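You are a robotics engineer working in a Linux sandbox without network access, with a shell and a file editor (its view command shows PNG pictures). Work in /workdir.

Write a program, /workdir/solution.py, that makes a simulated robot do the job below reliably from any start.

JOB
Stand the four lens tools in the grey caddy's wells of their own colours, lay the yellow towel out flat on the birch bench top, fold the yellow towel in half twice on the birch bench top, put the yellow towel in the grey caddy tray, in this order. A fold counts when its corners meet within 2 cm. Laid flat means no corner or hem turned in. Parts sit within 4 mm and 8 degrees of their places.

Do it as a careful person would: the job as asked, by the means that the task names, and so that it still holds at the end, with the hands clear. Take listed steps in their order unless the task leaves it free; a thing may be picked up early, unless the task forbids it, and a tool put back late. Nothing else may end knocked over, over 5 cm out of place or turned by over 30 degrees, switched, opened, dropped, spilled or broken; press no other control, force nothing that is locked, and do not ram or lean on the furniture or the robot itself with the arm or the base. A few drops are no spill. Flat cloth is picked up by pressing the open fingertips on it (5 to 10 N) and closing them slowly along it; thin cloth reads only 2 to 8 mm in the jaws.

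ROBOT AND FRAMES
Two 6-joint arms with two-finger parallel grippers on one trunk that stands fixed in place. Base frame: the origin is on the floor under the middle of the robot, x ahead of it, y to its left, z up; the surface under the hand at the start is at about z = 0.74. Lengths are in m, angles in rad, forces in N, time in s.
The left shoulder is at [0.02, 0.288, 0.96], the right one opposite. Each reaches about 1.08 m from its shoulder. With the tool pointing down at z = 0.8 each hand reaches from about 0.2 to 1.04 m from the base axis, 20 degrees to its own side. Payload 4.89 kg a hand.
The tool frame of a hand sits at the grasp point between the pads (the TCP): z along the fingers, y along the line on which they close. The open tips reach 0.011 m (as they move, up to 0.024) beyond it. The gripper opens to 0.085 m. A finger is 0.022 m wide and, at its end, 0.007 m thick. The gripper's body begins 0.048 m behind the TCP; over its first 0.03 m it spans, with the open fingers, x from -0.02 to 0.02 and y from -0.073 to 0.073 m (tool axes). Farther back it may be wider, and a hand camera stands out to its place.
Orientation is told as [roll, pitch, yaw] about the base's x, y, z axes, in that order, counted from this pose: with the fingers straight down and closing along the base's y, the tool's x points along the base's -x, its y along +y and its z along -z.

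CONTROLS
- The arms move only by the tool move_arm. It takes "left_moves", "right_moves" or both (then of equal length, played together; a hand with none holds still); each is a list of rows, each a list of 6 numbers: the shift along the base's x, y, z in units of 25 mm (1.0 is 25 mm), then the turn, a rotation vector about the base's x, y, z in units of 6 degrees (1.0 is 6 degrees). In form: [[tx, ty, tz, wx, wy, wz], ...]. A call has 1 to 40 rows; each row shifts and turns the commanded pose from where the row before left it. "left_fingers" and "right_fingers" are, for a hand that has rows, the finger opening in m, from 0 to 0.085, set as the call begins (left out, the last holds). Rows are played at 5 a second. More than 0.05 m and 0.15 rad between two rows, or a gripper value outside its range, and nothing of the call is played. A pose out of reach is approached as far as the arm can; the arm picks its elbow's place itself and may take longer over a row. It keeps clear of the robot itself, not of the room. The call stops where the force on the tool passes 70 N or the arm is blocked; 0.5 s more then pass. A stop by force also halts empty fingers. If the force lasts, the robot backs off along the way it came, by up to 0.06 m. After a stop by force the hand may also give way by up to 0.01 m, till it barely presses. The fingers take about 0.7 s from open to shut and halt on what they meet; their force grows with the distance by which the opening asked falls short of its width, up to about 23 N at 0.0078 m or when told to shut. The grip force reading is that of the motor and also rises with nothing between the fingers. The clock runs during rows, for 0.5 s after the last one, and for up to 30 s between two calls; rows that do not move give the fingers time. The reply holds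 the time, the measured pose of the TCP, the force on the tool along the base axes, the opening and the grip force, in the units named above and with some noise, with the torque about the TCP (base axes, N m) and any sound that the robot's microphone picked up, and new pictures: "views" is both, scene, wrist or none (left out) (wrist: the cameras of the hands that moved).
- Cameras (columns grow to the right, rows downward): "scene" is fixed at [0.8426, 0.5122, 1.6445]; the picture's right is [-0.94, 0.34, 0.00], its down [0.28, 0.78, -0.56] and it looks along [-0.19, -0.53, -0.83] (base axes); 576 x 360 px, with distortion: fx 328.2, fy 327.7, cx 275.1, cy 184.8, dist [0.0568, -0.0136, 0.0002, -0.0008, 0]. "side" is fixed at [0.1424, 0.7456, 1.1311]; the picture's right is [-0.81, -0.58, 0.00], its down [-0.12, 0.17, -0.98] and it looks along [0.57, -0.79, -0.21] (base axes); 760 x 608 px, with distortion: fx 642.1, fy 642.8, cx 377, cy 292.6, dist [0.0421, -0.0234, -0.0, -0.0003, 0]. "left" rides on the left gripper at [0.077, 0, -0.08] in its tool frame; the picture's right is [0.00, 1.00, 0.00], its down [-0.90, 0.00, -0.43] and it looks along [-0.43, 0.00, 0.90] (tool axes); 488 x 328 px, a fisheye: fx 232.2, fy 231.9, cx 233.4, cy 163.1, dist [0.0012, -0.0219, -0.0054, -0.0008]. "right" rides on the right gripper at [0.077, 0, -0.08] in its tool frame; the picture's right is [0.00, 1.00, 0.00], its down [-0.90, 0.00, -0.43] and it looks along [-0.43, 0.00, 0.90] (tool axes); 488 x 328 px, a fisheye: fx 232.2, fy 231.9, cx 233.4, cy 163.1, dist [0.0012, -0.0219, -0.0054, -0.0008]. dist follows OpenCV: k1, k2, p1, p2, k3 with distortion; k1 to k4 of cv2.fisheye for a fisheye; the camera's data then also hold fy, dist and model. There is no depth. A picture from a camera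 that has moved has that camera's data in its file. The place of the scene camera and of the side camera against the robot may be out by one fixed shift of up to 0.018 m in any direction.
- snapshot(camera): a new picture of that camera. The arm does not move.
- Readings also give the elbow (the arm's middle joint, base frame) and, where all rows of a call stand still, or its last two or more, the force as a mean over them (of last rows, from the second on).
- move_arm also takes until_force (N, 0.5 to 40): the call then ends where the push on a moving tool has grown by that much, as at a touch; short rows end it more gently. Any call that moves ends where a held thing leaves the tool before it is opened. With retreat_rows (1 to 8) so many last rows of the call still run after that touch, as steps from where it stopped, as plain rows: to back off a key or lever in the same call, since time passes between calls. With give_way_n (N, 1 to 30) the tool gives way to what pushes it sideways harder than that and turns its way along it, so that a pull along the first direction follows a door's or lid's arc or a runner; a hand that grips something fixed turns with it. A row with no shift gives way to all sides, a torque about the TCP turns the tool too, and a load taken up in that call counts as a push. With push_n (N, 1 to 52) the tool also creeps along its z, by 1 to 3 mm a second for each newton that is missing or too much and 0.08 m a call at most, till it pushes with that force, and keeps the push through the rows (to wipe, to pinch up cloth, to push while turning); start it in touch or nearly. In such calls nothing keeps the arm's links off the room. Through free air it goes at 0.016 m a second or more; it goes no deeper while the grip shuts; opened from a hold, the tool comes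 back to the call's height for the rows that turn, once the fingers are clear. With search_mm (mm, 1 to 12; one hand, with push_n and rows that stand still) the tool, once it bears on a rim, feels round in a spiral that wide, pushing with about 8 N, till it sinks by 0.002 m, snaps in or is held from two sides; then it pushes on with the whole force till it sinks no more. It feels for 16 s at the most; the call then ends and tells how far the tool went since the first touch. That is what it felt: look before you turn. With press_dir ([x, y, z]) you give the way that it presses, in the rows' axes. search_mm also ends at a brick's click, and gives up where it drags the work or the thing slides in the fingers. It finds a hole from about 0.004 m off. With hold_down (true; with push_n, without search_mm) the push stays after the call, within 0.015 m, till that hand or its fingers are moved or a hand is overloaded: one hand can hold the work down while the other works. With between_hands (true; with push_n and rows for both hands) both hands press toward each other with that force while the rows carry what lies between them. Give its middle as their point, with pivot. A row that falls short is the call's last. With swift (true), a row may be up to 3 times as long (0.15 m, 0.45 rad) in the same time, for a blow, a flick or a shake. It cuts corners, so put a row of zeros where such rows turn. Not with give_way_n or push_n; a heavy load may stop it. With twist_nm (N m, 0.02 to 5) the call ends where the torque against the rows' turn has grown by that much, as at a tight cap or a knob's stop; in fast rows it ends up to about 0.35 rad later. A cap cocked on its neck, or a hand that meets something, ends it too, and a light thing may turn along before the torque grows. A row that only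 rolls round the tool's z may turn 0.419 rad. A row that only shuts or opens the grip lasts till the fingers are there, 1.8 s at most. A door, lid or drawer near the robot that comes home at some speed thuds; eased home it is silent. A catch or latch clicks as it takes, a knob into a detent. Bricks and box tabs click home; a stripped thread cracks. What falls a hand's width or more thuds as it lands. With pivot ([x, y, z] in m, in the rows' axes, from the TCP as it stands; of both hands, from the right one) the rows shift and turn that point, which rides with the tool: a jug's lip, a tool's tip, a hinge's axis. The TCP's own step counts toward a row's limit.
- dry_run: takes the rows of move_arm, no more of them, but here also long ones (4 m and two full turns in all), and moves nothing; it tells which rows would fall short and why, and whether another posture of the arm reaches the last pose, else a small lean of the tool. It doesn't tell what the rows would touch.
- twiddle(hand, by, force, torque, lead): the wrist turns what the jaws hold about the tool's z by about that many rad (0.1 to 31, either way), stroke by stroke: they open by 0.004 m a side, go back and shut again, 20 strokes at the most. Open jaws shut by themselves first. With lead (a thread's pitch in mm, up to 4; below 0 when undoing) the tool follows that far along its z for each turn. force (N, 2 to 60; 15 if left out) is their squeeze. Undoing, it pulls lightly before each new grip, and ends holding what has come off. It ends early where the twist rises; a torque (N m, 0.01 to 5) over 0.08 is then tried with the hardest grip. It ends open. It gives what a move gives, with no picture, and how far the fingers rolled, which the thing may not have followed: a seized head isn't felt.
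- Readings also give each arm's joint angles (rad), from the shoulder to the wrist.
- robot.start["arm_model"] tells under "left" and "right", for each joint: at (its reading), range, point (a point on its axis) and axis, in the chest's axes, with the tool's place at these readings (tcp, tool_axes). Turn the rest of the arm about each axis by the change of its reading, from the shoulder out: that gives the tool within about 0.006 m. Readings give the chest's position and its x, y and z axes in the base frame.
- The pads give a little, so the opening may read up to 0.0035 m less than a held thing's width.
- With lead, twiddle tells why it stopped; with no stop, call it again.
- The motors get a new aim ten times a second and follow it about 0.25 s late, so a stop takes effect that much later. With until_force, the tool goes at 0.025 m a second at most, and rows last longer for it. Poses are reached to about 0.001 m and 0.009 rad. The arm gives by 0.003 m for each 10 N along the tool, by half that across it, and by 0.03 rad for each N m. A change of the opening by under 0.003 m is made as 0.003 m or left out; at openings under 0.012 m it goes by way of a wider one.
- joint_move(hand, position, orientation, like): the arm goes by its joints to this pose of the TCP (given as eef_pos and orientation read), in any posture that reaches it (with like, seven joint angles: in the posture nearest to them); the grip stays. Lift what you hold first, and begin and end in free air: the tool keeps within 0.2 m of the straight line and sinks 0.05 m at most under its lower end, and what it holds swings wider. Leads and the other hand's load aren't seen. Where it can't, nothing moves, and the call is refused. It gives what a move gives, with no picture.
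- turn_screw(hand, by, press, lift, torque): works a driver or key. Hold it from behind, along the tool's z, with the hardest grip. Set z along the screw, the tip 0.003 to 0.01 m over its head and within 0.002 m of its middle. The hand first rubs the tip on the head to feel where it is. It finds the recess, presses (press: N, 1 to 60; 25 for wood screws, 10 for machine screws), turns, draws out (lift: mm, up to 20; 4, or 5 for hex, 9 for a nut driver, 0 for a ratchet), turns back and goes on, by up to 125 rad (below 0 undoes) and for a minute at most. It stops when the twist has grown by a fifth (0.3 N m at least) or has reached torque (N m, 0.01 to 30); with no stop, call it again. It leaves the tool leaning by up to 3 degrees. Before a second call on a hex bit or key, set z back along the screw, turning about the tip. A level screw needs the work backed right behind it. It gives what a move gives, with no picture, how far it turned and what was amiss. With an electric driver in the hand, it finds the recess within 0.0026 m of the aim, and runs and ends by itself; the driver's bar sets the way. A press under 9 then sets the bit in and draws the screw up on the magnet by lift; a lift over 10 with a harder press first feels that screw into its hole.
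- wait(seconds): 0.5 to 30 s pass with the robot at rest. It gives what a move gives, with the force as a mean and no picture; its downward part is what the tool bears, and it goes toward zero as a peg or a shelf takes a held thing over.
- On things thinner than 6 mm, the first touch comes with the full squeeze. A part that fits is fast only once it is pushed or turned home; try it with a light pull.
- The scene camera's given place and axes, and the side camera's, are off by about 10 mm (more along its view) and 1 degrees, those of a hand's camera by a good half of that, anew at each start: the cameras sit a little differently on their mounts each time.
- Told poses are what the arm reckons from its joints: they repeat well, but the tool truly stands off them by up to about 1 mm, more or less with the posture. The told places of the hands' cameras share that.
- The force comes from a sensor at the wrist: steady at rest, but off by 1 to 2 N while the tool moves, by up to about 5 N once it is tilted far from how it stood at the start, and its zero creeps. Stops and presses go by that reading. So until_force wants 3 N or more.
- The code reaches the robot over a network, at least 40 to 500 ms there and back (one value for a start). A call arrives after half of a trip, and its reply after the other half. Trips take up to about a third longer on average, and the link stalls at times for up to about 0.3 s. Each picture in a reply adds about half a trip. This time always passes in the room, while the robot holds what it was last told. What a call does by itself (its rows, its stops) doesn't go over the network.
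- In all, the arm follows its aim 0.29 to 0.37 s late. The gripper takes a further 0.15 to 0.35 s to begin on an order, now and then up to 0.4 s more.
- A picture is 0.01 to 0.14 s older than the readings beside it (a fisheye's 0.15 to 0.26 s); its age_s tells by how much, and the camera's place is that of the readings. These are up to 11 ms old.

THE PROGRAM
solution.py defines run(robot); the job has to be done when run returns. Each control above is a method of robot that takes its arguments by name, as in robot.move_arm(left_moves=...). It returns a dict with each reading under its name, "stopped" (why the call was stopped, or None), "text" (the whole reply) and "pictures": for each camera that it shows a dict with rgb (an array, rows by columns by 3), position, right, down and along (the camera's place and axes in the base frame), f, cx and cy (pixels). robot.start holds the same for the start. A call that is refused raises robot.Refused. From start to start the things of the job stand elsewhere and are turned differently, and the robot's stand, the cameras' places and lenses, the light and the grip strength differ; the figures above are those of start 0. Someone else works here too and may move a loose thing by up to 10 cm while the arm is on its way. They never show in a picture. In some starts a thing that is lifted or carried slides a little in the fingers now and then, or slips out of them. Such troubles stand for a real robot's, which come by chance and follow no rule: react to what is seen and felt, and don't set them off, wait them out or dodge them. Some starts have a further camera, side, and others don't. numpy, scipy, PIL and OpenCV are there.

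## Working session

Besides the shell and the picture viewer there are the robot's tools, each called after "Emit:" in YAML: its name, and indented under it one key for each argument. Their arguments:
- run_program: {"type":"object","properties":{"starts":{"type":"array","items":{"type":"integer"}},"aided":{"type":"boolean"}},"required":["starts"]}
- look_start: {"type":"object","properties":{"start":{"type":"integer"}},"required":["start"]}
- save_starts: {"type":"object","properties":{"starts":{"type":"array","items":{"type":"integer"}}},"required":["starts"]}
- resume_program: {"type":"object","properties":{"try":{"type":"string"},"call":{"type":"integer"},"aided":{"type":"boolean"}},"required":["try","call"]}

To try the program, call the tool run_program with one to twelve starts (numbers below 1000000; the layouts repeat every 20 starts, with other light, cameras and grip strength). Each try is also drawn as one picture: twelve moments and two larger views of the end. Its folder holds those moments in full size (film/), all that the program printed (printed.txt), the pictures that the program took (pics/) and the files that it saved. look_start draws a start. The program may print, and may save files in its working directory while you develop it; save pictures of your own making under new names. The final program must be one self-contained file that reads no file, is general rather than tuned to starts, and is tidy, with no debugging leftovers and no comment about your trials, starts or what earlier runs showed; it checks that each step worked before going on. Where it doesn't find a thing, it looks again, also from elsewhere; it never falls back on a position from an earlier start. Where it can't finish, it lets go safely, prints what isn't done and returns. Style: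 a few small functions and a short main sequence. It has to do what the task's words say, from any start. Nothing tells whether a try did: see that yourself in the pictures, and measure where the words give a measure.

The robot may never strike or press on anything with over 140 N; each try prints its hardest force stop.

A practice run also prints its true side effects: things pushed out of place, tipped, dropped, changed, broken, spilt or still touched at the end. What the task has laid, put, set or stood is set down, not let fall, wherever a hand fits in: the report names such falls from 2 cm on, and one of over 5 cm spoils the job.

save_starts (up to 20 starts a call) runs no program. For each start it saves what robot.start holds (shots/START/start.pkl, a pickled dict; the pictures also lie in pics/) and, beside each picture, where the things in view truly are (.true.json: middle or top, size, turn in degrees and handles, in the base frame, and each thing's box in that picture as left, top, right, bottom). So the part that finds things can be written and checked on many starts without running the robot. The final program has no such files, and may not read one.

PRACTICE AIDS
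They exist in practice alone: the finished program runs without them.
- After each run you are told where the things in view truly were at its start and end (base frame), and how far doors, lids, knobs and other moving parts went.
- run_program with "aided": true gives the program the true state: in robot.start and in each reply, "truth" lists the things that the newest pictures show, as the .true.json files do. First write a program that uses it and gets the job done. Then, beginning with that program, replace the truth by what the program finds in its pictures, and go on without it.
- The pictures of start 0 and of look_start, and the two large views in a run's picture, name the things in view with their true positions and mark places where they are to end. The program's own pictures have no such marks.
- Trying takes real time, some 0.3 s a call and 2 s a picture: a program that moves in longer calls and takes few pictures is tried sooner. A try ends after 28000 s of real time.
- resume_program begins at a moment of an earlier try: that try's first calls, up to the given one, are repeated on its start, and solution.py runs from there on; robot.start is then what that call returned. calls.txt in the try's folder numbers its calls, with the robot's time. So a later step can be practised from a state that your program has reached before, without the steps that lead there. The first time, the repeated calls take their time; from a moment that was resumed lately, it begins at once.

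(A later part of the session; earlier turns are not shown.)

```bash
cd /workdir/dev; cat p1_core.py p2_rig.py
```

```text
"""Stow four lens tools in the caddy, spread the towel, fold it twice and lay it in the tray."""
import collections
import functools
import itertools

import cv2
import numpy as np
from scipy.optimize import least_squares
from scipy.spatial.transform import Rotation

TABLE = 0.74
DOWN = np.diag([-1.0, 1.0, -1.0])
SIDE = {"left": 1, "right": -1}
BOTH = ("left", "right")
CAMERA = np.array([0.077, 0, -0.08])  # in the tool frame
TRAVEL = 0.16  # height of the TCP at which the fingers pass over everything on the bench
PATIENCE = 3000  # the robot's time after which the towel is given up

# Profiles are (height, radius) in mm, the first `coloured` points of them in the tool's colour.
Tool = collections.namedtuple("Tool", "name profile coloured grip_height grip_width well_offset well_radius")
TOOLS = {
    "orange": Tool("orange brush", [(0, 10), (48, 10), (53, 6), (60, 5.5), (75, 7.5), (82, 6.5)],
                   3, 0.055, 0.020, -0.088, 14.5),
    "green": Tool("green swab tube", [(0, 13), (65, 13), (66, 13.5), (80, 13.5)], 2, 0.062, 0.027, -0.0362, 17.5),
    "blue": Tool("blue spray bottle", [(0, 16), (62, 16), (72, 9), (82, 9), (83, 6), (95, 6)],
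                 3, 0.060, 0.032, 0.084, 20.5),
    "red": Tool("red blower", [(0, 20), (20, 20), (40, 23), (55, 20.5), (66, 15), (75, 7), (77, 5), (112, 2)],
                7, 0.067, 0.046, 0.024, 25),
}
WELL_FLOOR, WELL_RIM = 0.003, 0.0265
TRAY_OFFSET = 0.142  # from the row of wells to the middle of the tray
TRAY, TOWEL = 0.226, 0.312  # side lengths
HEM_OVERHANG, CREASE_OVERHANG = 0.018, 0.042  # how far the folded towel stands out over the bench's edge to be gripped


class GiveUp(Exception):
    """A step cannot be finished."""


def unit(v):
    return np.asarray(v, float) / max(np.linalg.norm(v), 1e-9)


def turn(axis, degrees):
    return Rotation.from_rotvec(unit(axis) * np.radians(degrees)).as_matrix()


def direction(degrees):
    return np.array([np.cos(np.radians(degrees)), np.sin(np.radians(degrees))])


def wrap(degrees, middle=0):
    return (degrees - middle + 180) % 360 - 180 + middle


def heading(v):
    return np.degrees(np.arctan2(v[1], v[0]))


def above(xy, height):
    return np.insert(np.asarray(xy, float)[..., :2], 2, TABLE + height, axis=-1)


def upright(yaw=0.0):
    return turn([0, 0, 1], yaw) @ DOWN


def yaw_of(rotation):
    return heading([rotation[1, 1], -rotation[0, 1]])


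# ---------------------------------------------------------------- cameras

def balanced(rgb):
    """The picture's colours, scaled so that the birch top has its usual tint and a green of 1."""
    rgb = cv2.GaussianBlur(rgb.astype(np.float32), (0, 0), 0.6) + 4
    warm, yellow = np.log(rgb[..., 0] / rgb[..., 1]), np.log(rgb[..., 1] / rgb[..., 2])
    wood = (abs(warm - 0.19) < 0.14) & (abs(yellow - 0.38) < 0.18) & (rgb[..., 1] > 50)
    if wood.sum() < 500:
        return rgb / 160
    tint = np.exp([np.median(warm[wood]) - 0.19, 0, 0.38 - np.median(yellow[wood])])
    return rgb / (tint * np.median(rgb[..., 1][wood])).astype(np.float32)


def colour_mask(rgb, colour):
    r, g, b = rgb[..., 0], rgb[..., 1], rgb[..., 2]
    tests = {
        "red": lambda: (r > 1.7 * g) & (g - b < 0.25 * (r - b)) & (r - g > 0.1),
        "orange": lambda: (r > 1.5 * g) & (g - b > 0.27 * (r - b)) & (r > 2.7 * b) & (r - g > 0.15),
        "green": lambda: (g > 1.2 * r) & (g > 1.2 * b) & (g - r > 0.05),
        "blue": lambda: (b > 1.3 * r) & (b > 1.12 * g) & (b - r > 0.07),
        "yellow": lambda: (g > 1.9 * b) & (r > g) & (r < 1.4 * g) & (g > 0.15),
        "wood": lambda: (r > 1.08 * g) & (r < 1.4 * g) & (g > 1.25 * b) & (g < 1.9 * b) & (g > 0.3),
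    }
    return tests[colour]().astype(np.uint8)


def sample(image, pixels):
    flat = np.asarray(pixels, np.float32).reshape(-1, pixels.shape[-2], 2)
    values = cv2.remap(image, flat, None, cv2.INTER_LINEAR)
    return values.reshape(pixels.shape[:-1] + image.shape[2:])


class View:
    """A hand camera's picture, its told place corrected by the mount's error."""

    def __init__(self, picture, mount):
        self.picture = picture
        told = np.array([picture[k] for k in ("right", "down", "along")], float)
        self.axes = Rotation.from_rotvec(mount[:3]).as_matrix() @ told
        self.place = np.array(picture["position"], float) + told.T @ mount[3:]
        self.lens = np.array([[picture["f"], 0, picture["cx"]], [0, picture["fy"], picture["cy"]], [0, 0, 1]])
        self.dist = np.array(picture["dist"], float)

    def rgb(self):
        return balanced(self.picture["rgb"])

    def clear(self):
        """Where nothing but wood or the towel shows."""
        mask = colour_mask(self.rgb, "wood") | colour_mask(self.rgb, "yellow")
        return cv2.morphologyEx(mask, cv2.MORPH_CLOSE, np.ones((7, 7)))

    def mask(self, colour):
        return cv2.GaussianBlur(colour_mask(self.rgb, colour).astype(np.float32), (0, 0), 0.6)

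    def project(self, points):
        local = (np.asarray(points, float) - self.place) @ self.axes.T
        radial = np.maximum(np.hypot(local[..., 0], local[..., 1]), 1e-9)
        angle = np.arctan2(radial, local[..., 2])
        bent = np.where(angle < 1.2, angle * np.polyval([*self.dist[::-1], 1], angle ** 2), 9)
        return local[..., :2] * (bent / radial)[..., None] * self.lens.diagonal()[:2] + self.lens[:2, 2]

    def rays(self, pixels):
        flat = cv2.fisheye.undistortPoints(np.asarray(pixels, float).reshape(-1, 1, 2), self.lens, self.dist)[:, 0]
        return np.c_[flat, np.ones(len(flat))] @ self.axes

    def hit(self, pixels, height):
        rays = self.rays(pixels)
        return self.place[:2] + rays[:, :2] * ((TABLE + height - self.place[2]) / rays[:, 2:])

    def blobs(self, colour, height):
        """Where patches of a colour would lie if they were at this height."""
        _, _, stats, centres = cv2.connectedComponentsWithStats(colour_mask(self.rgb, colour))
        centres = centres[1:][stats[1:, 4] >= 20]
        return [xy for xy in (self.hit(centres, height) if len(centres) else [])
                if np.linalg.norm(xy - self.place[:2]) < 1.6 * (self.place[2] - TABLE)]


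def silhouette(view, profile, xy):
    """Points on the outline of an upright round thing, and the outward direction at each in the picture."""
    profile = np.array(profile) / 1000
    heights = np.linspace(profile[0, 0], profile[-1, 0], 30)
    radii = np.interp(heights, *profile.T)
    angles = np.linspace(0, 2 * np.pi, 96, endpoint=False)
    outward = np.tile(np.c_[np.cos(angles), np.sin(angles), 0 * angles], (len(heights), 1))
    points = above(xy, 0) + outward * np.repeat(radii, 96)[:, None] + np.outer(np.repeat(heights, 96), [0, 0, 1])
    rays = points - view.place
    passing = view.place[:2] + rays[:, None, :2] * ((TABLE + heights - view.place[2]) / rays[:, 2:])[..., None]
    free = np.flatnonzero((np.linalg.norm(passing - xy, axis=2) - radii).min(axis=1) > -0.00003)
    free = free[np.unique(np.round(view.project(points[free]) / 2), axis=0, return_index=True)[1]]
    normals = view.project(points[free] + 0.001 * outward[free]) - view.project(points[free])
    return points[free], normals / (np.linalg.norm(normals, axis=1, keepdims=True) + 1e-9)


def slide(view, image, points, normals, span, step, merit):
    """The shift over the bench at which the image differs most between an outline's inside and outside."""
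    steps = np.arange(-span, span + step / 2, step)
    shifts = np.array([(x, y, 0) for x in steps for y in steps])
    pixels = view.project(points + shifts[:, None])
    scores = merit(sample(image, pixels - normals) - sample(image, pixels + normals)).mean(axis=1)
    return shifts[scores.argmax(), :2], float(scores.max())


def locate(view, colour, profile, xy, span, coloured=None):
    """A round thing's place near xy, and the share of its coloured outline that shows."""
    points, normals = silhouette(view, coloured or profile, xy)
    shift, share = slide(view, view.mask(colour), points, 2 * normals, span, 0.0012, lambda d: d)
    image = np.sqrt(view.rgb)
    image -= 0.7 * image.mean(axis=2, keepdims=True)
    for span, step in ((0.003, 0.0005), (0.0006, 0.00015)):
        shift += slide(view, image, *silhouette(view, profile, xy + shift), span, step,
                       lambda d: np.linalg.norm(d, axis=-1) ** 0.5)[0]
    return xy + shift, share


# ---------------------------------------------------------------- arms

def shoulder(hand):
    return np.array([0.06, 0.42 * SIDE[hand], 0.96])


def wrist_joints(hand, position, rotation):
    """The middles of the arm's last three joints, from the hand backward."""
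    last = position - 0.242 * rotation[:, 2]
    reach = (last - shoulder(hand))[:2]
    azimuth = heading(reach) + SIDE[hand] * np.degrees(np.arcsin(0.134 / max(np.linalg.norm(reach), 0.135)))
    normal = np.r_[direction(azimuth + 90), 0]
    middle = last - 0.1 * unit(np.cross(rotation[:, 2], normal))
    return [last, middle, middle + SIDE[hand] * 0.134 * normal]


def in_reach(hand, position, rotation, limit=0.805):
    return np.linalg.norm(wrist_joints(hand, position, rotation)[-1] - shoulder(hand)) < limit


def arms_apart(poses):
    """Whether the two hands, their cameras and their wrists keep clear of each other."""
    left, right = ([p - 0.07 * r[:, 2], p + r @ CAMERA, *wrist_joints(h, p, r)] for h, (p, r) in poses.items())
    return min(np.linalg.norm(a - b) for a in left for b in right) > 0.15


def leaned(hand, position, rotation, outward=None):
    """The pose, with the fingers pointed away from the shoulder as far as reaching it needs."""
    outward = position - shoulder(hand) if outward is None else outward
    for tilt in range(0, 75, 3):
        tilted = turn([outward[1], -outward[0], 0], tilt) @ rotation
        if in_reach(hand, position, tilted):
            break
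    return position, tilted


def within_reach(now, paths):
    """The hands' poses in turn, with a leaning one put between two where the straight way is out of reach."""
    for goals in zip(*paths.values()):
        goals = dict(zip(paths, goals))
        halfway = {h: ((now[h][0] + p) / 2, Rotation.from_matrix([now[h][1], r]).mean().as_matrix())
                   for h, (p, r) in goals.items()}
        if not all(in_reach(h, *pose, 0.81) for h, pose in halfway.items()):
            yield {h: leaned(h, *pose) for h, pose in halfway.items()}
        yield goals
        now = goals


class Rig:
    """The robot, moved by poses in the base frame, and what it last reported."""

    def __init__(self, robot):
        self.robot, self.state = robot, robot.start
        self.mounts = {hand: np.zeros(6) for hand in SIDE}

    def pose(self, hand):
        rotation = Rotation.from_euler("xyz", self.state[f"{hand}_orientation"]).as_matrix() @ DOWN
        return np.array(self.state[f"{hand}_eef_pos"], float), rotation

    def width(self, hand):
        return self.state[f"{hand}_gripper_width"]

    def holding(self, hand):
        return 0.001 < self.width(hand) < 0.05

    def rows(self, paths, step, spin):
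        now, rows = {hand: self.pose(hand) for hand in paths}, {hand: [] for hand in paths}
        for goals in within_reach(now, paths):
            shifts = {h: goals[h][0] - now[h][0] for h in paths}
            turns = {h: Rotation.from_matrix(goals[h][1] @ now[h][1].T).as_rotvec(degrees=True) for h in paths}
            count = int(max(max(np.linalg.norm(shifts[h]) / step, np.linalg.norm(turns[h]) / spin) for h in paths)) + 1
            for hand in paths:
                rows[hand] += [np.r_[shifts[hand] / 0.025, turns[hand] / 6] / count] * count
            now = goals
        return {hand: np.array(rows[hand]).tolist() for hand in paths}

    def play(self, rows, fingers=None, **options):
        if fingers is not None:
            options.update({f"{h}_fingers": float(fingers[h] if isinstance(fingers, dict) else fingers) for h in rows})
        self.state = self.robot.move_arm(**{f"{hand}_moves": rows[hand] for hand in rows}, **options)

    def move(self, paths, step=0.045, spin=8.2, rest=0, views="none", **options):
        """Lead each hand through its list of poses; tell whether all got to the last one."""
        rows = {hand: r + [[0] * 6] * rest for hand, r in self.rows(paths, step, spin).items()}
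        count = len(next(iter(rows.values())))
        for first in range(0, count, 40):
            self.play({hand: r[first:first + 40] for hand, r in rows.items()},
                      views=views if first + 40 >= count else "none", **options)
            if self.state["stopped"]:
                return False
        return all(np.linalg.norm(self.pose(hand)[0] - path[-1][0]) < 0.008 for hand, path in paths.items())

    def can_reach(self, paths):
        rows = {f"{hand}_moves": r for hand, r in self.rows(paths, 0.045, 8.2).items()}
        return "every row is in reach" in self.robot.dry_run(**rows)["text"]

    def shift(self, hands, offset, **options):
        return self.move({hand: [(self.pose(hand)[0] + offset, self.pose(hand)[1])] for hand in hands}, **options)

    def grip(self, hands, opening, rows=1, **options):
        self.play({hand: [[0] * 6] * rows for hand in hands}, fingers=opening, **options)

    def view(self, hand):
        pictures = self.state.get("pictures") or {}
        if hand not in pictures:
            pictures = self.robot.snapshot(camera=hand)["pictures"]
        return View(pictures[hand], self.mounts[hand])

    def look(self, hand, *path, **options):
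        self.move({hand: list(path)}, rest=2, views="wrist", **options)
        return self.view(hand)
```

```bash
cd /workdir/dev; sed -n 1,345p p4_cloth.py
```

```text
# ---------------------------------------------------------------- seeing the towel

def aim(hand, target, distance):
    """A pose from which the camera sees the bench round a point, clear of the fingers."""
    for pitch in range(12, -50, -3):
        rotation = turn([0, 1, 0], pitch) @ upright()
        position = above(target, 0) - rotation @ (CAMERA + distance * unit([-0.22, 0, 1]))
        if in_reach(hand, position, rotation):
            break
    return position, rotation


def clings(rig, hand):
    """Whether the towel hangs on an open finger: it shows at the pads, and still does when they point ahead."""
    def shows(view):
        position, rotation = rig.pose(hand)
        pads = position + np.array([[0, 0.04, 0.005], [0, -0.04, 0.005]]) @ rotation.T
        dbg("   clings", hand, sample(cv2.blur(view.mask("yellow"), (25, 25)), view.project(pads)).max())  #D
        return sample(cv2.blur(view.mask("yellow"), (25, 25)), view.project(pads)).max() > 0.1

    here, turned = rig.pose(hand)
    return shows(rig.view(hand)) and shows(rig.look(hand, (here, turn([0, 1, 0], -30) @ turned)))


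def overview(rig, bench, xy, distance):
    """The left camera's view of the bench round a point, with the right hand out of the way and both hands empty."""
    aside = above([xy[0] - 0.15, min(xy[1] - 0.38, -0.25)], 0.28), upright()
    for _ in range(4):
        rig.move({"left": [aim("left", xy, distance)], "right": [aside]}, rest=2, views="wrist", fingers=0.085)
        view, caught = rig.view("left"), [hand for hand in BOTH if clings(rig, hand)]
        if not caught:
            break
        pull_off(rig, caught[0], bench.spot)
    return view


def bare(view, points):
    """Whether nothing but wood or the towel shows at these points."""
    return sample(view.clear, view.project(points))


def work_spot(view, bench):
    """The middle of the bare patch beside the caddy, nearest the robot, that best takes the spread towel."""
    grid = np.stack(np.meshgrid(*[np.arange(-0.4, 0.4, 0.005)] * 2, indexing="ij"), axis=-1) + bench.spot
    free = bare(view, above(grid, 0)).astype(np.float32)
    free[abs(grid - bench.tray()[0] + [0.03, 0]).max(axis=2) < 0.12] = 0
    tight, wide = (cv2.blur(free, size, borderType=cv2.BORDER_CONSTANT) for size in ((71, 77), (101, 77)))
    score = tight + 0.2 * cv2.blur(wide, (21, 1)) - 0.3 * grid[..., 0]
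    return grid[np.unravel_index(score.argmax(), score.shape)]


def front_edge(view, xy):
    """The x of the bench's front edge on the near side of a point."""
    grid = np.stack(np.meshgrid(np.arange(-0.3, 0, 0.0005), np.linspace(-0.25, 0.25, 41)), axis=-1) + xy
    rgb = sample(view.rgb, view.project(above(grid, 0)))
    warmth = (rgb[..., 0] - rgb[..., 2]).clip(0, 0.5)
    return np.median([grid[0, 10 + np.correlate(row, np.repeat([-1, 1], 10)).argmax(), 0] for row in warmth])


def towel_outline(view, height=0.003):
    """The towel's outline at this height: points 2 mm apart, anticlockwise, or None."""
    rgb = cv2.resize(view.rgb, None, fx=3, fy=3, interpolation=cv2.INTER_LINEAR)
    mask = cv2.morphologyEx(colour_mask(rgb, "yellow"), cv2.MORPH_CLOSE, np.ones((5, 5)))
    contour = max(cv2.findContours(mask, cv2.RETR_EXTERNAL, cv2.CHAIN_APPROX_NONE)[0], key=cv2.contourArea, default=[])
    if len(contour) < 200:
        return None
    points = view.hit((contour[::3, 0] - 1) / 3, height)
    if cv2.contourArea(points.astype(np.float32), True) < 0:
        points = points[::-1]
    points = np.vstack([points, points[:1]])
    length = np.r_[0, np.cumsum(np.linalg.norm(np.diff(points, axis=0), axis=1))]
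    return np.column_stack([np.interp(np.arange(0, length[-1], 0.002), length, p) for p in points.T])


def find_towel(rig, bench, xy, distance):
    """A view centred on the towel, sought first round xy, and its outline."""
    for offset in ((0, 0), (0, -0.25), (0, 0.25), (0.15, 0)):
        view = overview(rig, bench, xy + offset, distance if offset == (0, 0) else 0.55)
        outline = towel_outline(view)
        if outline is not None and np.linalg.norm(middle(outline) - xy - offset) > 0.08:
            view = overview(rig, bench, middle(outline), distance)
            outline = towel_outline(view)
        if outline is not None:
            return view, outline
    raise GiveUp("the towel was not found")


def middle(outline):
    return (outline.max(axis=0) + outline.min(axis=0)) / 2


def cover(outline):
    """The share of the spread towel's area that the outline holds."""
    return cv2.contourArea(outline.astype(np.float32)) / TOWEL ** 2


Vertex = collections.namedtuple("Vertex", "xy angle outward missing")


def vertices(outline):
    """The outline's outward corners; of a towel that is nearly spread, where its four corners belong."""
    if cover(outline) > 0.9:
        return [Vertex(xy, 90, heading(xy - middle(outline)), max(1.4 * gap - 0.005, 0))
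                for xy, gap in zip(quadrangle(outline), measure(outline)[1])]
    ahead, behind = (heading((np.roll(outline, k, axis=0) - outline).T) for k in (-16, 16))
    angles = (behind - ahead) % 360
    sharpest = np.min([np.roll(angles, k) for k in range(-12, 13)], axis=0)
    return [Vertex(outline[i], angles[i], ahead[i] + angles[i] / 2 + 180, 0)
            for i in np.flatnonzero((angles == sharpest) & (angles < 150))]


def quadrangle(outline, yaw=0):
    """Where four straight edges fitted to the outline meet: far left, far right, near right, near left along yaw."""
    box = cv2.boxPoints(cv2.minAreaRect(outline.astype(np.float32)))
    box = box[np.argsort((yaw + 90 - heading((box - box.mean(axis=0)).T)) % 360)]
    ends, lines = [np.linalg.norm(outline - corner, axis=1).argmin() for corner in box], []
    for start, end in zip(np.roll(ends, -1), ends):
        edge = np.roll(outline, -start, axis=0)[:max((end - start) % len(outline), 8)]
        edge = edge[len(edge) // 8:-(len(edge) // 8)]
        normal = np.linalg.svd(edge - edge.mean(axis=0))[2][1]
        lines.append([*normal, -normal @ edge.mean(axis=0)])
    meets = np.cross(np.roll(lines, 1, axis=0), lines)
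    return meets[:, :2] / (meets[:, 2:] + 1e-12)


def measure(outline, yaw=0):
    """The lengths of the far, right, near and left edge, and how far the outline falls short of each corner."""
    corners = quadrangle(outline, yaw)
    return (np.linalg.norm(corners - np.roll(corners, -1, axis=0), axis=1),
            np.linalg.norm(outline - corners[:, None], axis=2).min(axis=1))


def roughness(view, outline):
    """How strongly ridges and loose edges shade the top of the towel."""
    grid = np.stack(np.meshgrid(*map(np.arange, outline.min(axis=0) - 0.01, outline.max(axis=0) + 0.01, [0.001] * 2)), axis=-1)
    shade = np.log(sample(view.rgb, view.project(above(grid, 0.006)))[..., :2].sum(axis=2) + 0.001)
    inside = cv2.fillPoly(np.zeros(shade.shape, np.uint8), [np.int32((outline - grid[0, 0]) / 0.001)], 1)
    relief = abs(cv2.GaussianBlur(shade, (0, 0), 1.5) - cv2.GaussianBlur(shade, (0, 0), 4))
    return np.sort(relief * cv2.erode(inside, np.ones((25, 25))), axis=None)[-300]


def is_flat(view, outline):
    sides, gaps = measure(outline)
    return cover(outline) > 0.96 and sides.min() > 0.97 * TOWEL and gaps.max() < 0.011 and roughness(view, outline) < 0.04


# ---------------------------------------------------------------- pinching the towel

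Pinch = collections.namedtuple("Pinch", "cost xy rotation outward opening edge")


def pressing(force):
    return dict(push_n=force, press_dir=[0, 0, -1])


def tip_pose(xy, height, rotation):
    """The pose that has the fingertips at this height over xy."""
    return above(xy, height + 0.011 * abs(rotation[2, 0]) + 0.012 * abs(rotation[2, 1])) - 0.024 * rotation[:, 2], rotation


def splayed(yaw, splay):
    """The hand turned by yaw, its wrist leaning toward the camera's side."""
    return turn([*direction(yaw + 90), 0], -splay) @ upright(yaw)


def level_grip(hand, xy, yaw):
    """The most upright turn of the hand that reaches xy with both fingertips on the bench, or None."""
    for lean in sorted(range(-32, 33, 4), key=abs):
        if -172 < yaw * SIDE[hand] < 130 and in_reach(hand, *tip_pose(xy, 0.03, splayed(yaw, lean))):
            return splayed(yaw, lean)
    return None


def carry_pose(hand, xy, height, yaw, outward=None):
    rotation = level_grip(hand, xy, yaw) if height < 0.05 else None
    if rotation is None:
        rotation = leaned(hand, above(xy, height + 0.03), upright(yaw), outward)[1]
    return tip_pose(xy, height, rotation)


def pinch_at(hand, outline, xy, yaw, outward, opening):
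    """The pinch that closes on xy with the hand turned so, or None where it is out of reach."""
    rotation, distances = level_grip(hand, xy, yaw), np.linalg.norm(outline - xy, axis=1)
    if rotation is None:
        return None
    cost = 0.002 * np.degrees(np.arccos(-rotation[2, 2].clip(-1, 1))) + 0.00003 * abs(yaw)
    return Pinch(cost, xy, rotation, outward, opening, outline[distances < distances.min() + 0.048])


def has_room(pinch, view, bench):
    points = hand_points(pinch.opening + 0.006) @ pinch.rotation.T + tip_pose(pinch.xy, 0, pinch.rotation)[0]
    return bare(view, above(points[points[:, 2] < TABLE + 0.015], 0)).all() and clearance(points, bench.places()) > 0.008


def hem_pinches(hand, view, outline, vertex, bench):
    """Ways to pinch beside a vertex, closing along one of its two edges so that its tip stays uncreased."""
    found = []
    for sense, flip in itertools.product((1, -1), (90, -90)):
        outward = vertex.outward + sense * min(vertex.angle, 110) / 2
        xy = vertex.xy - (0.025 + vertex.missing) * direction(outward) - sense * 0.012 * direction(outward - 90)
        pinch = pinch_at(hand, outline, xy, wrap(outward + flip), outward, 0.056)
        if pinch and has_room(pinch, view, bench):
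            found.append(pinch._replace(rotation=turn([*direction(outward + 90), 0], 2) @ pinch.rotation))
    return found


def edge_shift(view, edge, span=0.012):
    """How far a stretch of the towel's outline has moved, or None if it is not seen."""
    steps = np.roll(edge, -2, axis=0) - np.roll(edge, 2, axis=0)
    good = np.linalg.norm(steps, axis=1) < 0.01
    points = above(edge[good], 0.003)
    normals = view.project(points + 0.3 * np.cross(above(steps[good], -TABLE), [0, 0, 1])) - view.project(points)
    mask = cv2.GaussianBlur(view.mask("yellow"), (0, 0), 2)
    stay = 1 - 0.03 * np.linspace(-1, 1, 25) ** 2
    shift, share = slide(view, mask, points, normals, span, span / 12, lambda d: d * np.outer(stay, stay).reshape(-1, 1))
    dbg("   edge", shift, share)  #D
    return shift if share > 0.1 else None


def squeeze(rig, plans):
    """Press the open fingertips on the cloth and close them; return the pinches that hold nothing."""
    hands = list(plans)
    rig.move({h: [tip_pose(p.xy, 0.006, p.rotation)] for h, p in plans.items()}, step=0.01, until_force=12)
    rig.grip(hands, None, rows=7, **pressing(7))
    rig.grip(hands, 0.0, rows=3, **pressing(7))
    rig.shift(hands, [0, 0, 0.012], step=0.012)
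    return {h: p for h, p in plans.items() if not rig.holding(h)}


def take(rig, plans, follow=True):
    """Pinch the cloth as planned; return the pinches made, or None with the hands open and clear."""
    path = {h: [leaned(h, above(p.xy, 0.17), p.rotation), tip_pose(p.xy, 0.05, p.rotation)] for h, p in plans.items()}
    made = {}
    for attempt in range(3):
        if not rig.move(path, fingers={h: p.opening for h, p in plans.items()}, rest=2, views="wrist"):
            break
        shifts = {h: shift for h, p in plans.items() if (shift := edge_shift(rig.view(h), p.edge)) is not None}
        if len(shifts) < len(plans) and not attempt:
            break
        plans = {h: p._replace(xy=p.xy + shifts.get(h, 0), edge=p.edge + shifts.get(h, 0)) if follow else p for h, p in plans.items()}
        made.update(plans)
        keep("pinch", plans=dict(plans), params=dict(PARAMS), attempt=attempt)  #D
        missed = squeeze(rig, plans)
        dbg("PINCH", attempt, *["%s o%.3f w%.4f/%.0f" % (h, p.opening, rig.width(h), rig.state[h + "_gripper_force"]) for h, p in plans.items()])  #D
        if not missed:
            return made
        plans = {h: p._replace(opening=min(p.opening + 0.014, 0.084), xy=p.xy - 0.007 * direction(p.outward))
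                 for h, p in missed.items()}
        path = {h: [tip_pose(p.xy, 0.05, p.rotation)] for h, p in plans.items()}
    return let_go(rig, list(made or plans))


def carry(rig, poses, **options):
    """Move the hands on to their poses, also when the cloth slips out of one of them."""
    for _ in range(3):
        if rig.move({h: [pose] for h, pose in poses.items()}, **options) or "left the tool" not in (rig.state["stopped"] or ""):
            break


def let_go(rig, hands, strokes=None, opening=0.04, **options):
    """Open the hands and lift them; with strokes, smooth the pinched cloth down on the way."""
    if strokes:
        rig.move({h: [(rig.pose(h)[0] + [*strokes[h], 0], rig.pose(h)[1])] for h in hands}, step=0.01, fingers=opening, **options)
    else:
        rig.grip(hands, opening)
    rig.move({h: [leaned(h, above(rig.pose(h)[0], max(TRAVEL, rig.pose(h)[0][2] - TABLE)), rig.pose(h)[1])] for h in hands})


class Pair:
    """Both hands, carrying the towel stretched between two pinches."""

    def __init__(self, rig, pinches):
        self.rig, chord = rig, pinches["left"].xy - pinches["right"].xy
        self.start, self.half = pinches["right"].xy + chord / 2, np.linalg.norm(chord) / 2
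        self.skew = wrap(heading(chord) - 90)
        self.yaws = {h: wrap(yaw_of(p.rotation) - self.skew, -20 * SIDE[h]) for h, p in pinches.items()}

    def poses(self, xy, height, skew=0, lean=0):
        across = direction(90 + skew)
        poses = {h: carry_pose(h, xy + SIDE[h] * self.half * across, height, yaw + skew, [1, 0]) for h, yaw in self.yaws.items()}
        if lean:
            poses["right"] = tip_pose(xy - self.half * across, height, turn([*across, 0], lean) @ upright(self.yaws["right"] + skew))
        return poses

    def go(self, xy, height, skew=0, lean=0, **options):
        """Carry the towel there; tell whether both hands still hold it."""
        carry(self.rig, self.poses(xy, height, skew, lean), **options)
        return all(self.rig.holding(h) for h in BOTH)

    def stretch(self):
        poses = {h: self.rig.pose(h) for h in BOTH}
        self.rig.move({h: [(p + [0, SIDE[h] * (0.21 - self.half), 0], r)] for h, (p, r) in poses.items()},
                      step=0.005, until_force=3)
        self.half += (self.rig.pose("left")[0] - self.rig.pose("right")[0] - poses["left"][0] + poses["right"][0])[1] / 2 - 0.003


# ---------------------------------------------------------------- spreading the towel

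def staleness(left, right, outline, tried):
    """How often the towel was lifted at these two points to no avail, the points just let go of counting too."""
    share, near = cover(outline), np.interp(0.3, [0, 1], [outline[:, 0].min(), outline[:, 0].max()])
    repeats = sum(abs(before - share) < 0.07 and np.linalg.norm(points - [left, right], axis=1).max() < 0.06
                  for before, points in tried if before < 0.76)
    return repeats + 1.5 * (bool(tried) and max(left[0], right[0]) < near)


def hem_ends(outline, tips, tried):
    """Pairs of vertices to lift the towel by, the cheaper the more like the ends of its far hem, and their skew."""
    farness, fullness = np.interp(cover(outline), [0.35, 0.45], [0.08, 0.3]), np.interp(cover(outline), [0.55, 0.9], [0.6, 5])
    costs = [0.0015 * min(abs(v.angle - 88), 40 if v.angle < 88 else 90) - farness * v.xy[0] for v in tips]
    for (i, p), (j, q) in itertools.permutations(enumerate(tips), 2):
        length, skew = np.linalg.norm(p.xy - q.xy), wrap(heading(p.xy - q.xy) - 90)
        if length > 0.15 and abs(skew) < 100:
            aside = (outline - q.xy) @ direction(skew)
            cost = costs[i] + costs[j] + fullness * abs(length - TOWEL) + 0.6 * min(aside.max(), -aside.min())
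            yield cost + 0.0002 * abs(skew) + 0.1 * staleness(p.xy, q.xy, outline, tried), i, j, skew


def choose_pair(view, outline, bench, tried):
    """The best pinch for each hand with which both can lift and carry the towel, or None; it is noted as tried."""
    tips, options = vertices(outline), []
    ways = {(h, i): hem_pinches(h, view, outline, v, bench) for h in BOTH for i, v in enumerate(tips)}
    for cost, i, j, skew in hem_ends(outline, tips, tried):
        for left, right in itertools.product(ways["left", i], ways["right", j]):
            twist = abs(wrap(left.outward - skew - 90)) + abs(wrap(right.outward - skew + 90))
            options.append((cost + left.cost + right.cost + 0.001 * twist, {"left": left, "right": right}, i, j))
    for _, plans, i, j in sorted(options, key=lambda option: option[0]):
        carried = Pair(None, plans).poses(bench.spot, 0.16)
        if (arms_apart({h: tip_pose(p.xy, 0, p.rotation) for h, p in plans.items()}) and arms_apart(carried)
                and all(-150 < SIDE[h] * yaw_of(rotation) < 120 for h, (_, rotation) in carried.items())):
            tried.append((cover(outline), np.array([tips[i].xy, tips[j].xy])))
            return plans
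    return None


def trail(rig, hand, spot):
    """Hang the towel from one hand and lay it lengthwise on the work spot."""
    park(rig, BOTH[hand == "left"])
    here, rotation = rig.pose(hand)
    for xy, height in ((here, 0.38), (spot + [0.04, -0.1 * SIDE[hand]], 0.38), (spot + [-0.06, 0.15 * SIDE[hand]], 0.03)):
        carry(rig, {hand: carry_pose(hand, xy, height, yaw_of(rotation))})
```

```bash
cd /workdir/dev; sed -n 345,700p p4_cloth.py
```

```text
def pull_off(rig, hand, spot):
    """Free a finger that the towel clings to: pin the towel down with the other hand and draw the first away."""
    other, pin = BOTH[hand == "left"], spot + [-0.015, 0.015 * SIDE[hand]]
    trail(rig, hand, spot)
    rig.move({other: [carry_pose(other, pin, height, 0) for height in (TRAVEL, 0.015)]}, fingers=0.02)
    rig.grip([other], None, rows=7, hold_down=True, **pressing(18))
    rig.shift([hand], [0, 0.05 * SIDE[hand], 0.18], step=0.01, until_force=25)
    let_go(rig, [other])


def shake_out(rig, view, outline, bench, rng):
    """Bring the towel to the work spot with one hand, by a tip of it or else by its middle; tell if it was lifted."""
    ways = [(way.cost + 0.0005 * v.angle, h, way) for v in vertices(outline) for h in BOTH
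            for way in hem_pinches(h, view, outline, v, bench)]
    centre = max(outline[::8] * 0.3 + 0.7 * middle(outline),
                 key=lambda xy: cv2.pointPolygonTest(outline.astype(np.float32), tuple(xy), True))
    for hand, yaw in itertools.product(BOTH, range(-90, 91, 30)):
        way = pinch_at(hand, outline, centre, yaw, yaw, 0.06)
        if way and clearance(hand_points(0.06) @ way.rotation.T + above(centre, 0.024), bench.places()) > 0.008:
            ways.append((way.cost + 0.1, hand, way))
    if not ways:
        raise GiveUp("the towel lies out of reach")
    _, hand, way = min(ways, key=lambda option: option[0] + 0.05 * rng.random())
    keep("plan", outline=outline, plans={hand: way})  #D
    park(rig, BOTH[hand == "left"])
    if pinches := take(rig, {hand: way}):
        trail(rig, hand, bench.spot)
        let_go(rig, [hand])
    return bool(pinches)


def drape(rig, pair, spot, share):
    """Lift the towel by two points, draw it taut and lay it down toward the robot, a bunched one short of the edge."""
    pair.half -= 0.005
    if pair.go((pair.start + spot) / 2, 0.16, pair.skew / 2) and pair.go(spot - [0.03, 0], 0.35):
        pair.stretch()
        run_up = next((x for x in np.arange(0.23, 0, -0.01)
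                       if all(r[2, 2] < -0.52 for _, r in pair.poses(spot + [x, 0], 0.33).values())), 0)
        far, low = spot + [run_up, 0], np.interp(run_up, [0.17, 0.23], [0.32, 0.27])
        dbg("   way", -1, "run-up", far - spot, "half", pair.half)  #D
        if all(map(rig.holding, BOTH)) and pair.go(far, 0.33, rest=2) and pair.go(far, low):
            widest, run, wipe = (0.15, 0.125, 0.01) if share < 0.45 else (0.17, 0.145, -0.02)
            end = spot - [run if pair.half < widest and share > 0.22 else 0.08, 0]
            pair.go(end + [0.04, 0], 0.03, step=0.03)
            pair.go(end, 0.004, step=0.02)
            return let_go(rig, BOTH, {h: [wipe, 0.01 * SIDE[h]] for h in BOTH}, 0.06)
    holders = [h for h in BOTH if rig.holding(h)]
    if holders:
        trail(rig, holders[0], spot)
    return let_go(rig, holders or BOTH)


def drag(rig, starts, ends):
    """Press the towel with both hands' fingertips and slide it over the bench."""
    turns = {h: level_grip(h, max(starts[h], ends[h], key=lambda xy: xy[0]), 0) for h in BOTH}
    if any(rotation is None for rotation in turns.values()):
        return
    rig.move({h: [tip_pose(starts[h], 0.05, turns[h])] for h in BOTH}, fingers=0.02)
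    rig.move({h: [tip_pose(starts[h], 0.005, turns[h])] for h in BOTH}, step=0.012, until_force=12)
    rig.grip(BOTH, None, rows=3, **pressing(5))
    rig.move({h: [(rig.pose(h)[0] + [*(ends[h] - starts[h]), 0], turns[h])] for h in BOTH}, step=0.012, **pressing(5))
    rig.shift(BOTH, [0, 0, 0.08], step=0.02)


def pad_place(outline, xy, inward):
    """The first place from xy on at which both fingertips rest on the towel."""
    for place in xy + np.outer(np.arange(0, 0.08, 0.004), inward):
        if all(cv2.pointPolygonTest(outline.astype(np.float32), tuple(place + offset), False) > 0
               for offset in itertools.product((-0.009, 0.009), (-0.02, 0.02))):
            break
    return place


def smooth(rig, bench, outline):
    """Slide the near hem off the bench so that it hangs open, and draw it back over the edge."""
    corners = quadrangle(outline)
    x = min(corners[2:, 0].mean() + 0.09, corners[:2, 0].mean() - 0.63 * TOWEL)
    starts = {h: pad_place(outline, [x, np.interp(x, *corners[side].T) - 0.04 * SIDE[h]], [0, -SIDE[h]])
              for h, side in zip(BOTH, ([3, 0], [2, 1]))}
    half = (starts["left"] - starts["right"])[1] / 2 + 0.005
    drag(rig, starts, {h: np.array([bench.front + 0.018, bench.spot[1] + SIDE[h] * half]) for h in BOTH})
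    outline = find_towel(rig, bench, bench.spot - [0.05, 0], 0.45)[1]
    keep("plan", outline=outline, plans={})  #D
    corners = dict(zip(BOTH, quadrangle(outline)))
    starts = {h: pad_place(outline, corners[h] - [0.014, 0.03 * SIDE[h]], [-0.7, -0.7 * SIDE[h]]) for h in BOTH}
    drag(rig, starts, {h: starts[h] + [bench.front + TOWEL + 0.025, bench.spot[1] + SIDE[h] * TOWEL / 2] - corners[h] for h in BOTH})


def brush(rig, hand, outline, corner, length, height):
    """Brush a corner outward with the shut fingers and press it flat."""
    start, end = (carry_pose(hand, corner + inset * unit(middle(outline) - corner), height, 0) for inset in (length, 0.01))
    park(rig, BOTH[hand == "left"])
    rig.move({hand: [leaned(hand, above(start[0], TRAVEL), start[1]), (start[0] + [0, 0, 0.04], start[1])]}, fingers=0.0)
    rig.move({hand: [start, end]}, step=0.015)
    rig.grip([hand], None, rows=3, **pressing(6))
    rig.shift([hand], [0, 0, 0.05], step=0.025)


def brush_blunt_corners(rig, outline):
    for hand, corner, gap in zip(("left", "right", "right", "left"), quadrangle(outline), measure(outline)[1]):
        if gap > 0.0065:
            brush(rig, hand, outline, corner, 0.035 + 2 * gap, 0.004)


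def regrip(rig, view, outline, bench, tried, rng):
    """Drape the towel anew, with one hand where there is no grip for two; tell if it was lifted."""
    plans = choose_pair(view, outline, bench, tried)
    if plans is None:
        return shake_out(rig, view, outline, bench, rng)
    keep("plan", outline=outline, plans=plans)  #D
    if pinches := take(rig, plans):
        drape(rig, Pair(rig, pinches), bench.spot, cover(outline))
    return bool(pinches)


def spread_towel(rig, bench, rng):
    """Drape and smooth the towel until it lies flat; return its outline."""
    smoothed, misses, pressed, tried = 0, 0, False, []
    while rig.state["t"] < PATIENCE:
        view, outline = find_towel(rig, bench, bench.spot, 0.52)
        bench.spot = work_spot(view, bench)
        bench.front = bench.front or front_edge(view, bench.spot)
        share, (sides, gaps) = cover(outline), measure(outline)
        dbg("ROUND cover %.2f" % share, is_flat(view, outline), sides, gaps, bench.spot - bench.caddy[:2], PARAMS)  #D
        keep("round", outline=outline, params=dict(PARAMS), way=-1)  #D
        placed = (abs(middle(outline) - bench.spot) < [0.12, 0.07]).all()
        nearly = placed and share > 0.72 and 0.88 < sides[0] / TOWEL < 1.1
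        if placed and smoothed and not pressed and share > 0.96 and gaps.max() > 0.0065:
            keep("plan", outline=outline, plans={})  #D
            brush_blunt_corners(rig, outline)
            pressed = True
        elif placed and smoothed and is_flat(view, outline):
            keep("plan", outline=outline, plans={})  #D
            return outline
        elif nearly and smoothed < (2 if share > 0.93 and gaps[:2].max() < 0.011 else 1):
            keep("plan", outline=outline, plans={})  #D
            smooth(rig, bench, outline)
            smoothed, pressed = smoothed + 1, False
        elif misses == 3:
            shake_out(rig, view, outline, bench, rng)
            smoothed, misses, pressed = 0, 0, False
        elif regrip(rig, view, outline, bench, tried, rng):
            smoothed, misses, pressed = 0, 0, False
        else:
            misses += 1
    raise GiveUp("the towel could not be laid flat")


# ---------------------------------------------------------------- folding the towel

def is_folded(outline, times):
    """Whether the outline is that of the towel folded in half so many times, with no layer standing out."""
    sides = measure(outline)[0]
    dbg("FOLD%d" % times, sides, measure(outline)[1], spread(times), [0], PARAMS)  #D
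    return (abs(sides / TOWEL - [0.5, 1 / times] * 2) < [0.05, 0.15 if times == 1 else 0.06] * 2).all()


def see_fold(rig, bench, xy, times):
    """The towel's outline if it lies near xy neatly folded so many times, else None."""
    view, outline = find_towel(rig, bench, xy, 0.4)
    keep("fold", stage=times, outline=outline, params=dict(PARAMS))  #D
    dbg("REPORT rough", times, roughness(view, outline))  #D
    return outline if is_folded(outline, times) and roughness(view, outline) < 0.045 else None


def fold_once(rig, bench, outline):
    """Lift the towel by both ends of its middle line and lay it down doubled, one end out over the bench's edge."""
    corners = quadrangle(outline)
    ends = {"left": corners[[0, 3]].mean(axis=0), "right": corners[[1, 2]].mean(axis=0)}
    across = heading(ends["left"] - ends["right"])
    plans = {h: pinch_at(h, outline, ends[h] - SIDE[h] * 0.018 * direction(across), across,
                         across - 90 + 90 * SIDE[h], 0.045) for h in BOTH}
    pinches = None not in plans.values() and take(rig, plans, follow=False)
    if not pinches:
        return None
    pair = Pair(rig, pinches)
    end = np.array([bench.front + TOWEL / 2 - HEM_OVERHANG - pair.half, bench.spot[1] - 0.13])
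    pair.go(pair.start, 0.17, pair.skew, step=0.02)
    for offset, height, skew in (((-0.05, 0.09), 0.17, 0), ((-0.05, 0.09), 0.08, 0), ((-0.02, 0.08), 0.08, -22), ((-0.01, 0.08), 0.08, -45),
                                 ((0, 0.07), 0.075, -68), ((0, 0.05), 0.055, -90), ((0, 0), 0.008, -90)):
        pair.go(end + offset + pair.half * direction(90 + skew), height, skew, -0.28 * skew, step=0.02)
    rig.grip(BOTH, 0.025)
    rig.move({h: [(p + [0, 0, 0.04] - 0.04 * r[:, 2], r)] for h in BOTH for p, r in [rig.pose(h)]}, step=0.025)
    return see_fold(rig, bench, end + [0.14, 0.06], 1)


def finger_pose(hand, xy, height, slant, opening=0.0, yaw=0):
    """The pose with the fingers one over the other, pointed along yaw by slant, and the lower one's tip over xy."""
    for slant in range(slant, max(slant, 20) + 1, 5):
        rotation = turn([0, 0, 1], yaw) @ turn([0, 1, 0], -slant) @ splayed(-90 * SIDE[hand], 16)
        position = above(xy, height) - rotation @ [0, -SIDE[hand] * opening / 2, 0.024 - 1.8 * opening ** 2]
        if in_reach(hand, position, rotation, 0.785):
            break
    return position, rotation


def take_at_edge(rig, places, slant, overhang):
    """Bring the lower fingers up under cloth that stands out over the bench's edge, and close on its faces."""
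    def path(slant, *stations):
        return {h: [finger_pose(h, xy - [short, 0], min(0.015 - opening * np.sin(np.radians(slant)), 0.008), slant, opening)
                    for opening, short in stations] for h, xy in places.items()}

    before, under = (0.085, overhang + 0.008), (0.085, 0)
    rig.move({h: [finger_pose(h, xy - [overhang, 0], 0.09, 15, 0.085)] for h, xy in places.items()}, fingers=0.085)
    slant = next((s for s in range(slant, 35, -4) if rig.can_reach(path(s + 3, before, under, (0, 0.01)))), 35)
    dbg("REPORT slant", slant)  #D
    rig.move(path(slant, before))
    rig.move(path(slant, under), step=0.01, until_force=5)
    for opening in (0.055, 0.028, 0.0):
        rig.move(path(slant, (opening, 0)), fingers=opening, rest=2 if opening else 4)
    return all(map(rig.holding, places))


def fold_again(rig, bench, outline):
    """Take the doubled towel's near corners by their faces, draw it toward the edge and lay them on its far ones."""
    corners, inset = quadrangle(outline), {h: np.array([0, SIDE[h] * 0.018]) for h in BOTH}
    grips = {h: np.array([bench.front - 0.003, corners[i, 1]]) - inset[h] for h, i in zip(BOTH, (3, 2))}
    if not take_at_edge(rig, grips, 50, HEM_OVERHANG):
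        return let_go(rig, BOTH)
    rig.move({h: [finger_pose(h, xy - [0.025, 0], 0.05, 25), finger_pose(h, xy - [0.055, 0], 0.13, 15)] for h, xy in grips.items()},
             step=0.015, rest=2, views="wrist")
    edge, slid = outline[np.linalg.norm(outline - corners[0], axis=1) < 0.08], np.array([-0.125, 0])
    for span in (0.036, 0.008):
        shift = edge_shift(rig.view("left"), edge + slid, span)
        slid += 0 if shift is None else shift
    free = {h: far[0] - grips[h][0] - TOWEL / 2 - 0.004 for h, far in zip(BOTH, corners)}
    hinges = {h: far + slid - inset[h] - [TOWEL / 2 + 0.004, 0] for h, far in zip(BOTH, corners)}
    dbg("REPORT far", corners[:2] + slid, slid, np.mean(list(free.values())), grips)  #D
    for ahead, height, slant in ((0, 0.93, 0), (0.35, 0.72, -10), (0.65, 0.45, -25), (0.85, 0.26, -40), (1.02, 0.15, -52)):
        poses = {h: finger_pose(h, hinges[h] + [ahead * free[h], 0], height * free[h], slant) for h in BOTH}
        carry(rig, poses, step=0.015)
    rig.grip(BOTH, 0.022)
    rig.move({h: [(p + [0, SIDE[h] * (0.018 + 0.025), 0], r)] for h, (p, r) in poses.items()}, step=0.012)
    rig.shift(BOTH, [0, 0, 0.06])
    return see_fold(rig, bench, corners[:2].mean(axis=0) + slid - [0.08, 0], 2)


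def pat_down(rig, bench, outline):
    """Press the folded towel's four corners onto each other."""
    brush(rig, "left", outline, quadrangle(outline)[0], 0.048, 0.012)
    return see_fold(rig, bench, middle(outline), 2)


# ---------------------------------------------------------------- putting the towel in the tray

def nudge(rig, hand, xy, stroke, opening):
    """Set the fingertips down at xy and slide them along the stroke, pushing the cloth before them."""
    position, rotation = carry_pose(hand, xy, 0, 0)
    rig.move({hand: [(position + [0, 0, 0.05], rotation)]}, fingers=opening)
    rig.move({hand: [(position - [0, 0, 0.012], rotation)]}, step=0.01, until_force=4)
    rig.shift([hand], [*stroke, 0], step=0.008, **pressing(3))
    rig.move({hand: [(rig.pose(hand)[0] + [*(-0.01 * unit(stroke)), height], rotation) for height in (0.002, 0.06)]})


def push_to_edge(rig, bench, outline):
    """Push the folded towel from behind until its crease stands out over the bench's edge; return its place there."""
    goal = bench.front + TOWEL / 2 - CREASE_OVERHANG
    for _ in range(3):
        back, crease = quadrangle(outline).reshape(2, 2, 2).mean(axis=1)
        dbg("REPORT push", back[0] - goal, crease[0] - bench.front)  #D
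        if back[0] < goal + 0.012:
            return np.array([bench.front - 0.003, crease[1]])
        nudge(rig, "left", back + [0.022, 0], [goal - back[0] - 0.011, 0], 0.07)
        outline = find_towel(rig, bench, np.array([bench.front + 0.04, crease[1]]), 0.36)[1]
    return None


def draw_into_tray(rig, xy, tray, yaw):
    """Draw the towel, held by its crease at xy, over the bench and the rim into the tray and leave it there."""
    left = direction(yaw + 90)
    for place, height, slant, course in ((xy - [0.05, 0], 0.05, 10, 0), (xy + [0.1, 0], 0.055, -15, 0),
                                         ([tray[0] - 0.08, xy[1] - 0.02], 0.055, -15, -30), (tray + 0.21 * left, 0.06, -20, -75),
                                         (tray + 0.1 * left, 0.06, -25, yaw - 90), (tray + 0.02 * left, 0.05, -25, yaw - 90),
                                         (tray - 0.042 * left, 0.022, -30, yaw - 90)):
        carry(rig, {"right": finger_pose("right", place, height, slant, yaw=course)}, step=0.02)
    rig.grip(["right"], 0.035)
    rig.shift(["right"], -0.08 * rig.pose("right")[1][:, 2], step=0.015)


def see_in_tray(rig, tray, yaw):
    """The towel's outline in the tray's own axes if all of it lies in there, else None."""
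    outline = towel_outline(rig.look("right", aim("right", tray, 0.33), fingers=0.085), 0.008)
    keep("fold", stage=3, outline=outline, params=dict(PARAMS))  #D
    if outline is None:
        return None
    outline = (outline - tray) @ np.c_[direction(yaw), direction(yaw + 90)]
    dbg("REPORT tray", outline.min(axis=0), outline.max(axis=0), spread(2))  #D
    return outline if abs(outline).max() < TRAY / 2 + 0.005 else None


def put_in_tray(rig, bench, outline):
    """Take the folded towel by its crease, lay it in the tray and nudge its open end to bring the layers level."""
    inspect_caddy(rig, bench)
    xy, (tray, yaw) = push_to_edge(rig, bench, outline), bench.tray()
    park(rig, "left")
    if xy is None or not take_at_edge(rig, {"right": xy}, 58, CREASE_OVERHANG):
        return let_go(rig, ["right"])
    draw_into_tray(rig, xy, tray, yaw)
    outline = see_in_tray(rig, tray, yaw)
    if outline is None or not is_folded(outline, 2) or measure(outline)[0][0] > TOWEL / 2 + 0.0075:
        return None
    (far, end), room, left = quadrangle(outline)[0], outline[:, 1].min() + TRAY / 2, direction(yaw + 90)
    start = tray + (far - 0.03) * direction(yaw) + min(end + 0.015, TRAY / 2 - 0.016) * left
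    nudge(rig, "right", start, -min(0.022, room + 0.014) * left, 0.0)
    return see_in_tray(rig, tray, yaw)


# ---------------------------------------------------------------- the job

def stow_towel(rig, bench):
    """Spread the towel, fold it twice and put it in the tray; start over where a step spoils it."""
    rng, outline = np.random.default_rng(0), None
    while outline is None:
        outline = spread_towel(rig, bench, rng)
        for step in (fold_once, fold_again, pat_down, put_in_tray):
            outline = None if outline is None else step(rig, bench, outline)


def retire(rig):
    """Set down whatever is still held and take both hands clear."""
    for hand in BOTH:
        if rig.holding(hand) and rig.state[f"{hand}_gripper_force"] > 8:
            here, rotation = rig.pose(hand)
            rig.move({hand: [(above(here, 0.025), rotation)]}, step=0.005, until_force=4)
            let_go(rig, [hand], opening=rig.width(hand) + 0.025)
        park(rig, hand)


def run(robot):
    rig, undone = Rig(robot), "the lens tools and the towel"
    try:
        bench = survey(rig)
        stow_tools(rig, bench)
        keep("mounts", mounts=rig.mounts, caddy=bench.caddy)  #D
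        undone = "the towel"
        stow_towel(rig, bench)
        undone = "the lens tools"
        inspect_caddy(rig, bench)
        require_tools(bench)
    except (GiveUp, robot.Refused) as trouble:
        print(f"Not done: {undone} ({trouble}).")
        dbg("GIVEUP", trouble)  #D
    retire(rig)
```

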